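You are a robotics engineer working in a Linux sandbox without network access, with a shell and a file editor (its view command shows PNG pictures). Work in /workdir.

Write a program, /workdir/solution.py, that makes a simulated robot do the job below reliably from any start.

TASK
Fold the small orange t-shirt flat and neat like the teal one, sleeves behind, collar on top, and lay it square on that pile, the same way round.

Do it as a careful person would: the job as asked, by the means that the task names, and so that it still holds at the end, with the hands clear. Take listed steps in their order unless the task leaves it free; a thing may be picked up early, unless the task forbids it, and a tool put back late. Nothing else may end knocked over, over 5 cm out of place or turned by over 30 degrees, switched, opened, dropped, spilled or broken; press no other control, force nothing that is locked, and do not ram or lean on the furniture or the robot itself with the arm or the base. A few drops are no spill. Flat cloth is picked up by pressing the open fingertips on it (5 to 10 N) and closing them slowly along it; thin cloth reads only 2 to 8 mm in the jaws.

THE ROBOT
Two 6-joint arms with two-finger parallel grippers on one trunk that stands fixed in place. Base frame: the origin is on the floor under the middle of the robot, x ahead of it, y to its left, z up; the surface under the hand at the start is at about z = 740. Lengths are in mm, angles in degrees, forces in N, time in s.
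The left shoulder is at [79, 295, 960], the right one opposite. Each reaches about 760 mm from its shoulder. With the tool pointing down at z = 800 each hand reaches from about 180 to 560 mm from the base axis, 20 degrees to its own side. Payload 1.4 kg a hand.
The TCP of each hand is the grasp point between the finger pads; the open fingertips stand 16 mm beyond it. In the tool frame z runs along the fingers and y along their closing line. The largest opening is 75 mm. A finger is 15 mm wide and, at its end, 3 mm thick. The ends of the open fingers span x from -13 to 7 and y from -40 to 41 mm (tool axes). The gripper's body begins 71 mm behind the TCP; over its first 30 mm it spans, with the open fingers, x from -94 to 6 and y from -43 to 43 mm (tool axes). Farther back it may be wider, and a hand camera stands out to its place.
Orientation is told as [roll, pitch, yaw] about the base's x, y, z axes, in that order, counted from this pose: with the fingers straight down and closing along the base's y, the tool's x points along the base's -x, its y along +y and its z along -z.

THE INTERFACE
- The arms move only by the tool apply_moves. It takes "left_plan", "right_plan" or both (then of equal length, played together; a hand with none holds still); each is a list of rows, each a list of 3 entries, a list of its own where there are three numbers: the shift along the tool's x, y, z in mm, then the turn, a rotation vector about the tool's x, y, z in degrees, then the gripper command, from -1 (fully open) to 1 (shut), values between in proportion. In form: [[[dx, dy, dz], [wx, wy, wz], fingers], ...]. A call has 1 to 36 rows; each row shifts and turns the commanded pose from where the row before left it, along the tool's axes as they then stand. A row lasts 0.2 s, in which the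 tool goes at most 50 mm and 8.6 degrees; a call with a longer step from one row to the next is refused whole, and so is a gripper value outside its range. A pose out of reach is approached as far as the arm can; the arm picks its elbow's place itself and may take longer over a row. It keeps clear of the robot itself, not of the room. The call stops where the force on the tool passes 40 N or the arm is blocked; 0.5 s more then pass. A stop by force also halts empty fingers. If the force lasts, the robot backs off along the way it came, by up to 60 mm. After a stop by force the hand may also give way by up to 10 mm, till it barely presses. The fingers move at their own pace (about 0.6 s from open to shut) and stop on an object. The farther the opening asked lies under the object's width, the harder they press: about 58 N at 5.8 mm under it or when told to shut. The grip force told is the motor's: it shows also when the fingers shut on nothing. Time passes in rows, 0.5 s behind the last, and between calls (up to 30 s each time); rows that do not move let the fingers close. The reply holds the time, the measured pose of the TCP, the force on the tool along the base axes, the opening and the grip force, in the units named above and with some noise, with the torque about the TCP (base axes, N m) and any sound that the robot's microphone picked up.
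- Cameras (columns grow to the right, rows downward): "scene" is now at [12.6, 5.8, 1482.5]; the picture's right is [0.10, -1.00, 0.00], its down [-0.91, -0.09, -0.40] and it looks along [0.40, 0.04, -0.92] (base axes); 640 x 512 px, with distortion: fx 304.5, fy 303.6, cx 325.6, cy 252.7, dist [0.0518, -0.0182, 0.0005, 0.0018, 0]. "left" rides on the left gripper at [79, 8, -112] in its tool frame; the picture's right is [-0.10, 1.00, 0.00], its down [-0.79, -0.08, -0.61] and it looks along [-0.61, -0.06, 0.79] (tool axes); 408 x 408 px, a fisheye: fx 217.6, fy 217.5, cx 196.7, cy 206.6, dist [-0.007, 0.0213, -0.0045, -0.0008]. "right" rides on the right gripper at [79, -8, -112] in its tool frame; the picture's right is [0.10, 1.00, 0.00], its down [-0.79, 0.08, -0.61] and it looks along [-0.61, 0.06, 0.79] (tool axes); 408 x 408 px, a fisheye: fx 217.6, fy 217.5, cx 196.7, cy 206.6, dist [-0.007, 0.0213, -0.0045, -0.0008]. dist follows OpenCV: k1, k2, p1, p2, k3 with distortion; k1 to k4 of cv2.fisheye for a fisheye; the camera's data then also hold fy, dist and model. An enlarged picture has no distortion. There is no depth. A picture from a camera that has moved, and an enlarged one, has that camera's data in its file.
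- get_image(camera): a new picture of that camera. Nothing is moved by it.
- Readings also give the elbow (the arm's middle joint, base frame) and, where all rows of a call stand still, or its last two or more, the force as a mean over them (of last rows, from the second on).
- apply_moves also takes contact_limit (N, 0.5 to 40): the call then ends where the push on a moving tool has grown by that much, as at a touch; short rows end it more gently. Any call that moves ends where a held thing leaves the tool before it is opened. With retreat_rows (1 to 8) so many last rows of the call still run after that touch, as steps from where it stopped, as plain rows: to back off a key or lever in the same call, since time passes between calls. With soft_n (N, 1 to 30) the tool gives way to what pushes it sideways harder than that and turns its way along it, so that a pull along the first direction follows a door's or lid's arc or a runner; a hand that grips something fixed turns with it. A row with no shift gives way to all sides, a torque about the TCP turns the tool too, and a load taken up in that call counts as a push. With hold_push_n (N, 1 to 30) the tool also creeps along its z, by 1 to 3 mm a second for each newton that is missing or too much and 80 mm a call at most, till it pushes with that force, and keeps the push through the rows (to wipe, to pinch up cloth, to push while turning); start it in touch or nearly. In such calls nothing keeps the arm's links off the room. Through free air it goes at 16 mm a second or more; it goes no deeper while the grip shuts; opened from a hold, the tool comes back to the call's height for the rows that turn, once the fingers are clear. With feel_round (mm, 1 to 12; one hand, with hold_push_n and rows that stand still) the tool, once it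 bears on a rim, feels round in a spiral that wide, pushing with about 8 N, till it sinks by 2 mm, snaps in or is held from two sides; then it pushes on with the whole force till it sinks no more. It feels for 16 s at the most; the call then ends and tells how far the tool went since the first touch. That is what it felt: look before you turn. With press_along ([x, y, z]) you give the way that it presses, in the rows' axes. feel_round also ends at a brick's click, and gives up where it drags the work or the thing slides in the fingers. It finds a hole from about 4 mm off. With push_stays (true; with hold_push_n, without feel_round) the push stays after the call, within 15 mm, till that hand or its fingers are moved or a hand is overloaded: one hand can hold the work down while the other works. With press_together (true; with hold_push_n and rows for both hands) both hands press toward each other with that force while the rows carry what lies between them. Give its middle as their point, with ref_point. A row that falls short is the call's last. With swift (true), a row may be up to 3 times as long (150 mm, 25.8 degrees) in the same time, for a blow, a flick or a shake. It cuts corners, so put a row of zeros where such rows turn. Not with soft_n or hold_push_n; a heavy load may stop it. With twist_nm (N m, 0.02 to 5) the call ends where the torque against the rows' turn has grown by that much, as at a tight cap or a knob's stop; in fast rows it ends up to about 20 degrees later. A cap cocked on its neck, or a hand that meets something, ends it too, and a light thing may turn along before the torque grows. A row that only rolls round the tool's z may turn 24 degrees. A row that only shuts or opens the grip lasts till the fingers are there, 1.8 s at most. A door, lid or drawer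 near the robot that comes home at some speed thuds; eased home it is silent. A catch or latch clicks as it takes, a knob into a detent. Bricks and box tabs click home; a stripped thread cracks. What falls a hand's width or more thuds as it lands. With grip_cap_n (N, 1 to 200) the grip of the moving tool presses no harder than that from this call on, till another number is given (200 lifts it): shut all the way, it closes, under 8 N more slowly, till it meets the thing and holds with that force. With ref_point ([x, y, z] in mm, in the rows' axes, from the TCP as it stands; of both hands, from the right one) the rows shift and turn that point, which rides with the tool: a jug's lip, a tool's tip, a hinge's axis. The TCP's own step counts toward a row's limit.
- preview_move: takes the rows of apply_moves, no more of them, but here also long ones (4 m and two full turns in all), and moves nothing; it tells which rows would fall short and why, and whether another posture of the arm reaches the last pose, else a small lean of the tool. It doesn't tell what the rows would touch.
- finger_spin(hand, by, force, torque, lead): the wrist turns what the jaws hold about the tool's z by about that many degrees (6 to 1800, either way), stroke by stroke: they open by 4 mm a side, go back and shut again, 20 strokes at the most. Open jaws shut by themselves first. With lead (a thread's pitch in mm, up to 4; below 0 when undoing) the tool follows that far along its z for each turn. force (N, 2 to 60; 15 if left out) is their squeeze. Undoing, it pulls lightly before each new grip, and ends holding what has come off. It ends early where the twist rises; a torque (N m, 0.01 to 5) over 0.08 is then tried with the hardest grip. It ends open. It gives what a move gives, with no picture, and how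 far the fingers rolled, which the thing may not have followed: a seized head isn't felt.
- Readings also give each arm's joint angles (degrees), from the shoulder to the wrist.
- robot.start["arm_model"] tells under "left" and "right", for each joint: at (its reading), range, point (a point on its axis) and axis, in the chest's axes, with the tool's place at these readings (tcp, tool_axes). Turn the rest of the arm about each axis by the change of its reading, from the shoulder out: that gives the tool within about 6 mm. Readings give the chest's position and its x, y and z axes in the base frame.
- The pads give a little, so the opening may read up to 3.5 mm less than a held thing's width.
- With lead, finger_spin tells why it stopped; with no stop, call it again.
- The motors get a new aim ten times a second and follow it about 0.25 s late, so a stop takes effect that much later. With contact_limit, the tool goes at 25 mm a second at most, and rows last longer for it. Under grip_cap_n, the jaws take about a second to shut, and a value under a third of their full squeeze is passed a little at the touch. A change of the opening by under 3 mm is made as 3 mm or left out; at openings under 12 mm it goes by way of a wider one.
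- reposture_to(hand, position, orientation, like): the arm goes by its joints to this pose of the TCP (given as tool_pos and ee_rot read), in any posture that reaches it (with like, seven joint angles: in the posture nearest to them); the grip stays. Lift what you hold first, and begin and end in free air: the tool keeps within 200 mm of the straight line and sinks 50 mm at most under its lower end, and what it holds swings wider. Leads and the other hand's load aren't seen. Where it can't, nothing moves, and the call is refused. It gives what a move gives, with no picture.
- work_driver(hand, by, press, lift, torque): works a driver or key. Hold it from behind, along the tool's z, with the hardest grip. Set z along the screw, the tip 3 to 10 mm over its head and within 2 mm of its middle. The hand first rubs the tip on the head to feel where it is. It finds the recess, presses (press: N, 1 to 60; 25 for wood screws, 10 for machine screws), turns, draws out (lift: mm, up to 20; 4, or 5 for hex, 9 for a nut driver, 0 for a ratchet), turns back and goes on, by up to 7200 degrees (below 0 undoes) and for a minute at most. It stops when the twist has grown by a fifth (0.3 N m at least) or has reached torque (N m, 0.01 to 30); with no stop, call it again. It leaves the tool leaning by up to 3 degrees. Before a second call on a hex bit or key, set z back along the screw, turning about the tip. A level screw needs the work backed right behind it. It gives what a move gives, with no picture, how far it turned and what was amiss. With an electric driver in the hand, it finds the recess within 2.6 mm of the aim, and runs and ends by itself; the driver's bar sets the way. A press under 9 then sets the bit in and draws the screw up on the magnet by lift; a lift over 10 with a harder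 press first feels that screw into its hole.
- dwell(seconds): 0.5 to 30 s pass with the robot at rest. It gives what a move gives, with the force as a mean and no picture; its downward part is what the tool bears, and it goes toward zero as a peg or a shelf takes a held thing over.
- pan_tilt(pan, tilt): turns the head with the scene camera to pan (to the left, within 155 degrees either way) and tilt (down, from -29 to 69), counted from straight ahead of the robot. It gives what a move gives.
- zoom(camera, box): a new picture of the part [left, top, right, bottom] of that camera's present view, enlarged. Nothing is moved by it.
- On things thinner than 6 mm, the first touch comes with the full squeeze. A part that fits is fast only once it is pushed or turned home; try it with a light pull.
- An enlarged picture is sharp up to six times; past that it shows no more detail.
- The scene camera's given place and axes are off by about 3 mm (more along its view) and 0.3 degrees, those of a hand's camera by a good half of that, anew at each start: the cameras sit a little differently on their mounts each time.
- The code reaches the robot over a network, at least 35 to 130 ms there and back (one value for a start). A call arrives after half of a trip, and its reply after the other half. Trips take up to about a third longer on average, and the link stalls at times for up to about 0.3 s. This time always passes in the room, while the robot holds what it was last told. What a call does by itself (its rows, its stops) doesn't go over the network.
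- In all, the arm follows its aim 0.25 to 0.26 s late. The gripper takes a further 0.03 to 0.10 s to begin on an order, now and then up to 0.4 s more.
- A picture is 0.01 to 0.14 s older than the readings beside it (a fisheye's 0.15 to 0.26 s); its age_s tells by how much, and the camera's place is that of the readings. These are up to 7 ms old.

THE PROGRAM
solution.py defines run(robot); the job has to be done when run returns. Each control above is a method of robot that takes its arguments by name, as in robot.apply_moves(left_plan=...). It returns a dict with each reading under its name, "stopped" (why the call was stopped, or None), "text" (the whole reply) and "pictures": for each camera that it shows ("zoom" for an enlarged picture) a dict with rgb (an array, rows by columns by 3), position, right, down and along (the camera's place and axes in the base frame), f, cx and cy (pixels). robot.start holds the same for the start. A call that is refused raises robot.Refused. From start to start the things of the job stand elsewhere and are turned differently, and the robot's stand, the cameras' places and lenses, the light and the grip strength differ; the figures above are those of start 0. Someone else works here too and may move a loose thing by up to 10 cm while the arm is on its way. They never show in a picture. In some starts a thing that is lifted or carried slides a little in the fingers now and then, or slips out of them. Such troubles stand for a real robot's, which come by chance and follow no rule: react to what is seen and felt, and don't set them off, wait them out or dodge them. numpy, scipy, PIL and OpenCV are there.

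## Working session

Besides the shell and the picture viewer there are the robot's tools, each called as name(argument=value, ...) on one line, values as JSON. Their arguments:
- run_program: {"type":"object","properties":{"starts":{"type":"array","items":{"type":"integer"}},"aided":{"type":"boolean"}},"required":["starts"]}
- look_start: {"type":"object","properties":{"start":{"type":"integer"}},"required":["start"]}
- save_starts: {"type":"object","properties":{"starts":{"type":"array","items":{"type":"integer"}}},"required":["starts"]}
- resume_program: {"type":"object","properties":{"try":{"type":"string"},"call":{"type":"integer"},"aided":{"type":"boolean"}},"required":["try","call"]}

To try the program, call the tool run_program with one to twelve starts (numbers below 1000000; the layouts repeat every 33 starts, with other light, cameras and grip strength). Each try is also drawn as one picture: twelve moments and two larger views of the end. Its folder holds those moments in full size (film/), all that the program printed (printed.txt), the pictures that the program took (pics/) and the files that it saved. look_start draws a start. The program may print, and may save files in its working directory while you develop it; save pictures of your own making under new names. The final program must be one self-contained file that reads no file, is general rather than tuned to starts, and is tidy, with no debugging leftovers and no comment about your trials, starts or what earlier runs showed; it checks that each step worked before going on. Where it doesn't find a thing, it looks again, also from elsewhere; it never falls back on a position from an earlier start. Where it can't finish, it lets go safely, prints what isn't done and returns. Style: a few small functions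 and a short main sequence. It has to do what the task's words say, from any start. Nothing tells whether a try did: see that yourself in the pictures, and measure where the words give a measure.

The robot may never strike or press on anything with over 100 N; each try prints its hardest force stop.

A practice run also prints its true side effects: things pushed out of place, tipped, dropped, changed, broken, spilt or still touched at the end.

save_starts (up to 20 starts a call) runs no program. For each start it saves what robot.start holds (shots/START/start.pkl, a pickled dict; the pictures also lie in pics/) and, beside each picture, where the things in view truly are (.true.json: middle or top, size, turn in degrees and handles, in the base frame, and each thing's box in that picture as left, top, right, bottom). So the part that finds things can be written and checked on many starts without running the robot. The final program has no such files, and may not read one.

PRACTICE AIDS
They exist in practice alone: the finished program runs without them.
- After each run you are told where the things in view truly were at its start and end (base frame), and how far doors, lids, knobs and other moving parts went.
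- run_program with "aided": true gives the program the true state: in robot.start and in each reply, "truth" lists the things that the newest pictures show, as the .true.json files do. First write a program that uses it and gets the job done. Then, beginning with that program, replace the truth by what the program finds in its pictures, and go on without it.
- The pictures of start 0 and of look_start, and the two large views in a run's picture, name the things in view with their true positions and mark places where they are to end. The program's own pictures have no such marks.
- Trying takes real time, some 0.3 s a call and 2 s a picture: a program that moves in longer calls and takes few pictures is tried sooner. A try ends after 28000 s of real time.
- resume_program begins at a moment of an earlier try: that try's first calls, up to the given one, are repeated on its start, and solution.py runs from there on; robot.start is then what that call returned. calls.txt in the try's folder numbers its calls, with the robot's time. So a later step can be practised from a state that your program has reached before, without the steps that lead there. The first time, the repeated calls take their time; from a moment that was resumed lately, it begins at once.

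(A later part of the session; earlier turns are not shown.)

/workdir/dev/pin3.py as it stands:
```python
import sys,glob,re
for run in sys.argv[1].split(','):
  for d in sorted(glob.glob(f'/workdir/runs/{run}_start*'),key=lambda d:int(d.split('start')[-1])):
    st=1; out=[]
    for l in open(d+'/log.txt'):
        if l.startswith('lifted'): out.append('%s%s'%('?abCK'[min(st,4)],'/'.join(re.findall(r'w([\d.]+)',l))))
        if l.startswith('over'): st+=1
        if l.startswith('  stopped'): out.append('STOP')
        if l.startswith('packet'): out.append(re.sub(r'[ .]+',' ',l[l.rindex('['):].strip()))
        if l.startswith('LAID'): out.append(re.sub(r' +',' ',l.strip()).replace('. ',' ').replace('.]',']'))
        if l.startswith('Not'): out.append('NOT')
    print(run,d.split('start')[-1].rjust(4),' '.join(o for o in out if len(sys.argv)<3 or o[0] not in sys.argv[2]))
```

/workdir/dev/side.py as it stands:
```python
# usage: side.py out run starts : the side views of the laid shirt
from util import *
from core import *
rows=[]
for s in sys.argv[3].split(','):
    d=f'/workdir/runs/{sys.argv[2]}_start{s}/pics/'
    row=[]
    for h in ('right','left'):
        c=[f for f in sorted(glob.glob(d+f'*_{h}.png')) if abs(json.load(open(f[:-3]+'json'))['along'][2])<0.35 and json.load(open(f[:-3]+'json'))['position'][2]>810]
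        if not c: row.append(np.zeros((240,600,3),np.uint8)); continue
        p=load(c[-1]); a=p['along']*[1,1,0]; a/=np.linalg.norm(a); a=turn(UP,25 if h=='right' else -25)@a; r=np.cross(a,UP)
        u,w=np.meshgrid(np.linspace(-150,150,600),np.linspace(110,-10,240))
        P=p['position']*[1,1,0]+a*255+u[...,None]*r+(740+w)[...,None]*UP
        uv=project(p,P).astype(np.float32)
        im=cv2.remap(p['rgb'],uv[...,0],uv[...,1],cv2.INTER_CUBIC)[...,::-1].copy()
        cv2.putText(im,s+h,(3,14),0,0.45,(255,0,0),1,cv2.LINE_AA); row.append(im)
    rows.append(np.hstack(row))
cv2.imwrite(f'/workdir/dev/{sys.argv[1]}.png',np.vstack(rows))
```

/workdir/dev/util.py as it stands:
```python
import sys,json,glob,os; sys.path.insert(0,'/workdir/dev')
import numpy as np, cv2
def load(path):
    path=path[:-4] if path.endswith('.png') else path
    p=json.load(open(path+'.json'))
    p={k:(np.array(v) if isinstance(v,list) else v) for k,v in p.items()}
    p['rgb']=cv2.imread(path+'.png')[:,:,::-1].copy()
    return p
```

run_program(starts=[224,225,226,227,228,229,230,231,232,233,234,235])

```text
start 224: the program ran to its end; ended at 274 s after 196 calls; force stops 0; side effects: none; picture: runs/065_start224/film.png
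truly, at the start (base frame, mm): small orange t-shirt middle [469.0, 27.0, 742.0], its own corners (two of the hem, then the upper outer ends) [[693.0, 203.0, 742.0], [708.0, -129.0, 742.0], [366.0, -231.0, 743.0], [343.0, 273.0, 743.0]], the middle of its top edge [266.0, 17.0, 742.0], 100% lying open; folded teal t-shirt middle [454.0, -433.0, 771.0], turned 92.0 degrees; folded yellow t-shirt middle [443.0, -426.0, 750.0], turned 89.0 degrees
truly, at the end (base frame, mm): small orange t-shirt middle [468.0, -439.0, 795.0], its own corners (two of the hem, then the upper outer ends) [[369.0, -469.0, 797.0], [371.0, -432.0, 799.0], [459.0, -490.0, 794.0], [456.0, -410.0, 790.0]], the middle of its top edge [361.0, -455.0, 798.0], 25% lying open; folded yellow t-shirt middle [455.0, -436.0, 750.0], turned 99.0 degrees; folded teal t-shirt middle [476.0, -429.0, 771.0], turned 99.0 degrees

start 225: the program ran to its end; ended at 285 s after 197 calls; force stops 0; side effects: none; picture: runs/065_start225/film.png
truly, at the start (base frame, mm): small orange t-shirt middle [412.0, 10.0, 742.0], its own corners (two of the hem, then the upper outer ends) [[601.0, 223.0, 742.0], [674.0, -102.0, 742.0], [356.0, -262.0, 743.0], [245.0, 231.0, 743.0]], the middle of its top edge [214.0, -35.0, 742.0], 100% lying open
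truly, at the end (base frame, mm): small orange t-shirt middle [356.0, -437.0, 795.0], its own corners (two of the hem, then the upper outer ends) [[264.0, -486.0, 791.0], [245.0, -450.0, 795.0], [352.0, -464.0, 813.0], [410.0, -450.0, 790.0]], the middle of its top edge [254.0, -466.0, 790.0], 26% lying open; folded teal t-shirt middle [355.0, -442.0, 771.0], turned 108.0 degrees; folded yellow t-shirt middle [340.0, -446.0, 750.0], turned 107.0 degrees

start 226: the program ran to its end; ended at 266 s after 205 calls; force stops 0; side effects: none; picture: runs/065_start226/film.png
truly, at the start (base frame, mm): small orange t-shirt middle [407.0, 50.0, 742.0], its own corners (two of the hem, then the upper outer ends) [[602.0, 258.0, 742.0], [666.0, -69.0, 742.0], [343.0, -220.0, 743.0], [245.0, 275.0, 743.0]], the middle of its top edge [208.0, 10.0, 742.0], 100% lying open; folded teal t-shirt middle [328.0, -395.0, 771.0], turned 77.0 degrees; folded yellow t-shirt middle [320.0, -383.0, 750.0], turned 75.0 degrees
truly, at the end (base frame, mm): small orange t-shirt middle [332.0, -366.0, 795.0], its own corners (two of the hem, then the upper outer ends) [[238.0, -336.0, 795.0], [248.0, -291.0, 793.0], [343.0, -351.0, 799.0], [330.0, -375.0, 789.0]], the middle of its top edge [241.0, -306.0, 800.0], 27% lying open; folded teal t-shirt middle [323.0, -376.0, 771.0], turned 69.0 degrees; folded yellow t-shirt middle [312.0, -367.0, 750.0], turned 68.0 degrees

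start 227: the program ran to its end; ended at 265 s after 192 calls; force stops 0; side effects: none; picture: runs/065_start227/film.png
truly, at the start (base frame, mm): small orange t-shirt middle [439.0, 145.0, 742.0], its own corners (two of the hem, then the upper outer ends) [[669.0, 313.0, 742.0], [672.0, -20.0, 742.0], [326.0, -108.0, 743.0], [322.0, 396.0, 743.0]], the middle of its top edge [236.0, 143.0, 742.0], 100% lying open; folded teal t-shirt middle [431.0, -340.0, 771.0], turned 99.0 degrees; folded yellow t-shirt middle [417.0, -340.0, 750.0], turned 97.0 degrees
truly, at the end (base frame, mm): small orange t-shirt middle [437.0, -345.0, 795.0], its own corners (two of the hem, then the upper outer ends) [[344.0, -391.0, 798.0], [337.0, -359.0, 797.0], [428.0, -408.0, 805.0], [457.0, -322.0, 796.0]], the middle of its top edge [333.0, -382.0, 796.0], 25% lying open

start 228: the program ran to its end; ended at 282 s after 196 calls; force stops 0; side effects: none; picture: runs/065_start228/film.png
truly, at the start (base frame, mm): small orange t-shirt middle [492.0, 73.0, 742.0], its own corners (two of the hem, then the upper outer ends) [[723.0, 240.0, 742.0], [724.0, -93.0, 742.0], [378.0, -180.0, 743.0], [376.0, 325.0, 743.0]], the middle of its top edge [289.0, 72.0, 742.0], 100% lying open; folded teal t-shirt middle [436.0, -395.0, 771.0], turned 121.0 degrees; folded yellow t-shirt middle [424.0, -391.0, 750.0], turned 118.0 degrees
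truly, at the end (base frame, mm): small orange t-shirt middle [428.0, -408.0, 795.0], its own corners (two of the hem, then the upper outer ends) [[338.0, -448.0, 792.0], [322.0, -430.0, 797.0], [448.0, -475.0, 798.0], [462.0, -400.0, 792.0]], the middle of its top edge [338.0, -473.0, 791.0], 25% lying open; folded teal t-shirt middle [427.0, -401.0, 771.0], turned 115.0 degrees; folded yellow t-shirt middle [411.0, -402.0, 750.0], turned 115.0 degrees

start 229: the program ran to its end; ended at 292 s after 224 calls; force stops 0; side effects: none; picture: runs/065_start229/film.png
truly, at the start (base frame, mm): small orange t-shirt middle [421.0, 107.0, 742.0], its own corners (two of the hem, then the upper outer ends) [[684.0, 217.0, 742.0], [609.0, -107.0, 742.0], [252.0, -112.0, 743.0], [366.0, 379.0, 743.0]], the middle of its top edge [224.0, 153.0, 742.0], 100% lying open; folded teal t-shirt middle [410.0, -360.0, 771.0], turned 71.0 degrees; folded yellow t-shirt middle [404.0, -352.0, 750.0], turned 68.0 degrees
truly, at the end (base frame, mm): small orange t-shirt middle [426.0, -368.0, 796.0], its own corners (two of the hem, then the upper outer ends) [[325.0, -369.0, 792.0], [330.0, -341.0, 797.0], [403.0, -378.0, 801.0], [414.0, -340.0, 798.0]], the middle of its top edge [320.0, -361.0, 795.0], 25% lying open; folded teal t-shirt middle [425.0, -361.0, 771.0], turned 83.0 degrees; folded yellow t-shirt middle [411.0, -349.0, 750.0], turned 82.0 degrees

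start 230: the program ran to its end; ended at 273 s after 195 calls; force stops 0; side effects: none; picture: runs/065_start230/film.png
truly, at the start (base frame, mm): small orange t-shirt middle [429.0, -59.0, 742.0], its own corners (two of the hem, then the upper outer ends) [[671.0, 92.0, 742.0], [649.0, -240.0, 742.0], [297.0, -303.0, 743.0], [331.0, 201.0, 743.0]], the middle of its top edge [227.0, -45.0, 742.0], 100% lying open; folded teal t-shirt middle [307.0, -510.0, 771.0], turned 87.0 degrees; folded yellow t-shirt middle [297.0, -498.0, 750.0], turned 84.0 degrees
truly, at the end (base frame, mm): small orange t-shirt middle [345.0, -469.0, 795.0], its own corners (two of the hem, then the upper outer ends) [[248.0, -493.0, 794.0], [246.0, -456.0, 795.0], [325.0, -523.0, 804.0], [379.0, -515.0, 790.0]], the middle of its top edge [235.0, -463.0, 789.0], 25% lying open; folded teal t-shirt middle [332.0, -489.0, 771.0], turned 87.0 degrees; folded yellow t-shirt middle [321.0, -477.0, 750.0], turned 86.0 degrees

start 231: the program ran to its end; ended at 269 s after 187 calls; force stops 0; side effects: none; picture: runs/065_start231/film.png
truly, at the start (base frame, mm): small orange t-shirt middle [445.0, 68.0, 742.0], its own corners (two of the hem, then the upper outer ends) [[697.0, 201.0, 742.0], [652.0, -129.0, 742.0], [297.0, -167.0, 743.0], [366.0, 333.0, 743.0]], the middle of its top edge [244.0, 95.0, 742.0], 100% lying open; folded teal t-shirt middle [449.0, -390.0, 771.0], turned 114.0 degrees; folded yellow t-shirt middle [436.0, -386.0, 750.0], turned 112.0 degrees
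truly, at the end (base frame, mm): small orange t-shirt middle [456.0, -383.0, 795.0], its own corners (two of the hem, then the upper outer ends) [[381.0, -454.0, 791.0], [354.0, -421.0, 792.0], [473.0, -407.0, 795.0], [466.0, -386.0, 787.0]], the middle of its top edge [370.0, -448.0, 792.0], 27% lying open; folded teal t-shirt middle [449.0, -385.0, 771.0], turned 119.0 degrees; folded yellow t-shirt middle [438.0, -384.0, 750.0], turned 118.0 degrees

start 232: the program ran to its end; ended at 259 s after 192 calls; force stops 0; side effects: none; picture: runs/065_start232/film.png
truly, at the start (base frame, mm): small orange t-shirt middle [435.0, 23.0, 742.0], its own corners (two of the hem, then the upper outer ends) [[648.0, 213.0, 742.0], [683.0, -118.0, 742.0], [347.0, -240.0, 743.0], [294.0, 262.0, 743.0]], the middle of its top edge [233.0, 2.0, 742.0], 100% lying open; folded teal t-shirt middle [364.0, -412.0, 771.0], turned 97.0 degrees; folded yellow t-shirt middle [351.0, -410.0, 750.0], turned 94.0 degrees
truly, at the end (base frame, mm): small orange t-shirt middle [377.0, -416.0, 794.0], its own corners (two of the hem, then the upper outer ends) [[283.0, -458.0, 794.0], [271.0, -428.0, 792.0], [365.0, -453.0, 803.0], [422.0, -441.0, 790.0]], the middle of its top edge [268.0, -429.0, 794.0], 27% lying open; folded teal t-shirt middle [369.0, -410.0, 771.0], turned 102.0 degrees; folded yellow t-shirt middle [353.0, -415.0, 750.0], turned 101.0 degrees

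start 233: the program ran to its end; ended at 263 s after 202 calls; force stops 0; side effects: none; picture: runs/065_start233/film.png
truly, at the start (base frame, mm): small orange t-shirt middle [428.0, 81.0, 742.0], its own corners (two of the hem, then the upper outer ends) [[642.0, 269.0, 742.0], [675.0, -62.0, 742.0], [338.0, -181.0, 743.0], [289.0, 321.0, 743.0]], the middle of its top edge [226.0, 62.0, 742.0], 100% lying open
truly, at the end (base frame, mm): small orange t-shirt middle [414.0, -468.0, 795.0], its own corners (two of the hem, then the upper outer ends) [[319.0, -512.0, 797.0], [304.0, -467.0, 790.0], [407.0, -475.0, 804.0], [432.0, -460.0, 786.0]], the middle of its top edge [310.0, -500.0, 796.0], 27% lying open; folded teal t-shirt middle [416.0, -472.0, 771.0], turned 110.0 degrees; folded yellow t-shirt middle [398.0, -474.0, 750.0], turned 110.0 degrees

start 234: the program ran to its end; ended at 257 s after 187 calls; force stops 0; side effects: none; picture: runs/065_start234/film.png
truly, at the start (base frame, mm): small orange t-shirt middle [489.0, 5.0, 742.0], its own corners (two of the hem, then the upper outer ends) [[718.0, 174.0, 742.0], [723.0, -159.0, 742.0], [377.0, -249.0, 743.0], [371.0, 255.0, 743.0]], the middle of its top edge [286.0, 2.0, 742.0], 100% lying open; folded teal t-shirt middle [383.0, -424.0, 771.0], turned 115.0 degrees; folded yellow t-shirt middle [370.0, -419.0, 750.0], turned 113.0 degrees
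truly, at the end (base frame, mm): small orange t-shirt middle [377.0, -417.0, 795.0], its own corners (two of the hem, then the upper outer ends) [[294.0, -479.0, 791.0], [278.0, -448.0, 792.0], [375.0, -489.0, 805.0], [418.0, -400.0, 786.0]], the middle of its top edge [275.0, -455.0, 793.0], 25% lying open; folded teal t-shirt middle [380.0, -412.0, 771.0], turned 116.0 degrees; folded yellow t-shirt middle [368.0, -411.0, 750.0], turned 114.0 degrees

start 235: the program ran to its end; ended at 325 s after 229 calls; force stops 0; side effects: none; picture: runs/065_start235/film.png
truly, at the start (base frame, mm): small orange t-shirt middle [452.0, 44.0, 742.0], its own corners (two of the hem, then the upper outer ends) [[659.0, 240.0, 742.0], [704.0, -90.0, 742.0], [372.0, -221.0, 743.0], [304.0, 279.0, 743.0]], the middle of its top edge [251.0, 17.0, 742.0], 100% lying open; folded teal t-shirt middle [392.0, -375.0, 771.0], turned 91.0 degrees; folded yellow t-shirt middle [381.0, -368.0, 750.0], turned 89.0 degrees
truly, at the end (base frame, mm): small orange t-shirt middle [399.0, -343.0, 794.0], its own corners (two of the hem, then the upper outer ends) [[291.0, -377.0, 791.0], [283.0, -299.0, 784.0], [393.0, -362.0, 809.0], [428.0, -379.0, 791.0]], the middle of its top edge [299.0, -325.0, 791.0], 27% lying open; folded teal t-shirt middle [403.0, -360.0, 771.0], turned 88.0 degrees; folded yellow t-shirt middle [390.0, -353.0, 750.0], turned 88.0 degrees
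```

```bash
cd /workdir/dev; python3 pin3.py 065; S=224,225,226,227,228,229,230,231,232,233,234,235; python3 end.py a 065 $S 400; python3 side.py b 065 $S; python3 pk2.py t 065 $S
```

```text
065  224 a2.0/3.0 b3.0/3.5 C3.0/2.8 [226 172 ] K3.5/5.5 LAID [-7 -3] 1.9 [222 180] [-116 -93] [106 86]
065  225 a2.1/3.5 b2.4/3.8 C3.1/3.1 [215 177 ] K5.9/4.9 STOP LAID [6 9] -0.4 [219 188] [-103 -82] [116 106]
065  226 a2.1/2.3 b2.3/3.7 C3.0/3.0 [229 195 ] K3.2/4.6 NOT LAID [ 1 16] -6.0 [229 203] [-116 -82] [119 123]
065  227 a2.1/3.8 b2.8/3.8 C3.1/2.8 [223 176 ] K4.9/5.2 LAID [-4 -2] 6.1 [222 186] [-119 -96] [108 93]
065  228 a2.5/2.7 b2.3/3.2 C2.9/3.9 [229 178 ] K2.3/5.1 LAID [-6 1] 2.0 [228 194] [-120 -96] [109 97]
065  229 a2.0/2.7 b1.7/3.1 C2.7/3.1 STOP [224 176 ] K4.1/5.4 LAID [ 5 -5] 3.5 [220 187] [-108 -98] [113 86]
065  230 a2.6/3.5 b3.3/3.3 C3.3/2.2 [233 175 ] K5.9/4.2 NOT LAID [10 27] 2.2 [226 185] [-102 -68] [125 117]
065  231 a3.0/3.0 b1.7/3.6 C1.7/3.0 [227 187 ] K1.5/5.3 LAID [-1 -0] 7.0 [216 197] [-112 -103] [115 97]
065  232 a2.0/3.2 b2.6/3.2 C2.9/2.0 [227 182 ] K2.3/4.6 LAID [-3 -0] 2.9 [225 201] [-113 -104] [113 97]
065  233 a1.9/3.0 b2.2/3.7 C3.2/3.0 [236 188 ] K4.2/5.1 LAID [-3 5] -1.5 [220 199] [-114 -94] [108 105]
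065  234 a2.6/3.7 b3.0/3.7 C3.0/2.6 [226 171 ] K1.9/4.8 LAID [-8 6] 0.2 [219 180] [-117 -83] [101 97]
065  235 a1.8/2.3 b2.3/3.7 C3.5/0.9 C3.7/2.5 [217 198 ] K5.3/2.3 NOT LAID [-5 24] -5.6 [233 210] [-117 -77] [112 126]
224 hem ang 3.6 B 211 | after: crease 200 ang 2.3 tips -23 neck -16
225 hem ang 7.2 B 210 | after: crease 198 ang -1.4 tips -13 neck -4
226 hem ang 7.3 B 210 | after: crease 200 ang -2.6 tips -27 neck -14
227 hem ang 5.0 B 205 | after: crease 198 ang -0.7 tips -24 neck -11
228 hem ang 5.7 B 212 | after: crease 185 ang 7.1 tips -43 neck -33
229 hem ang -2.2 B 218 | after: crease 197 ang -1.6 tips -25 neck -16
230 hem ang 9.4 B 204 | after: crease 196 ang -2.3 tips -34 neck -21
231 hem ang 6.8 B 209 | after: crease 191 ang 4.0 tips -37 neck -26
232 hem ang 7.9 B 207 | after: crease 200 ang 1.2 tips -25 neck -16
233 hem ang 1.4 B 208 | after: crease 195 ang -5.7 tips -32 neck -17
234 hem ang 4.7 B 213 | after: crease 178 ang -0.3 tips -44 neck -40
235 hem ang 19.2 B 220 | after: crease 184 ang 1.7 tips -29 neck -24
```

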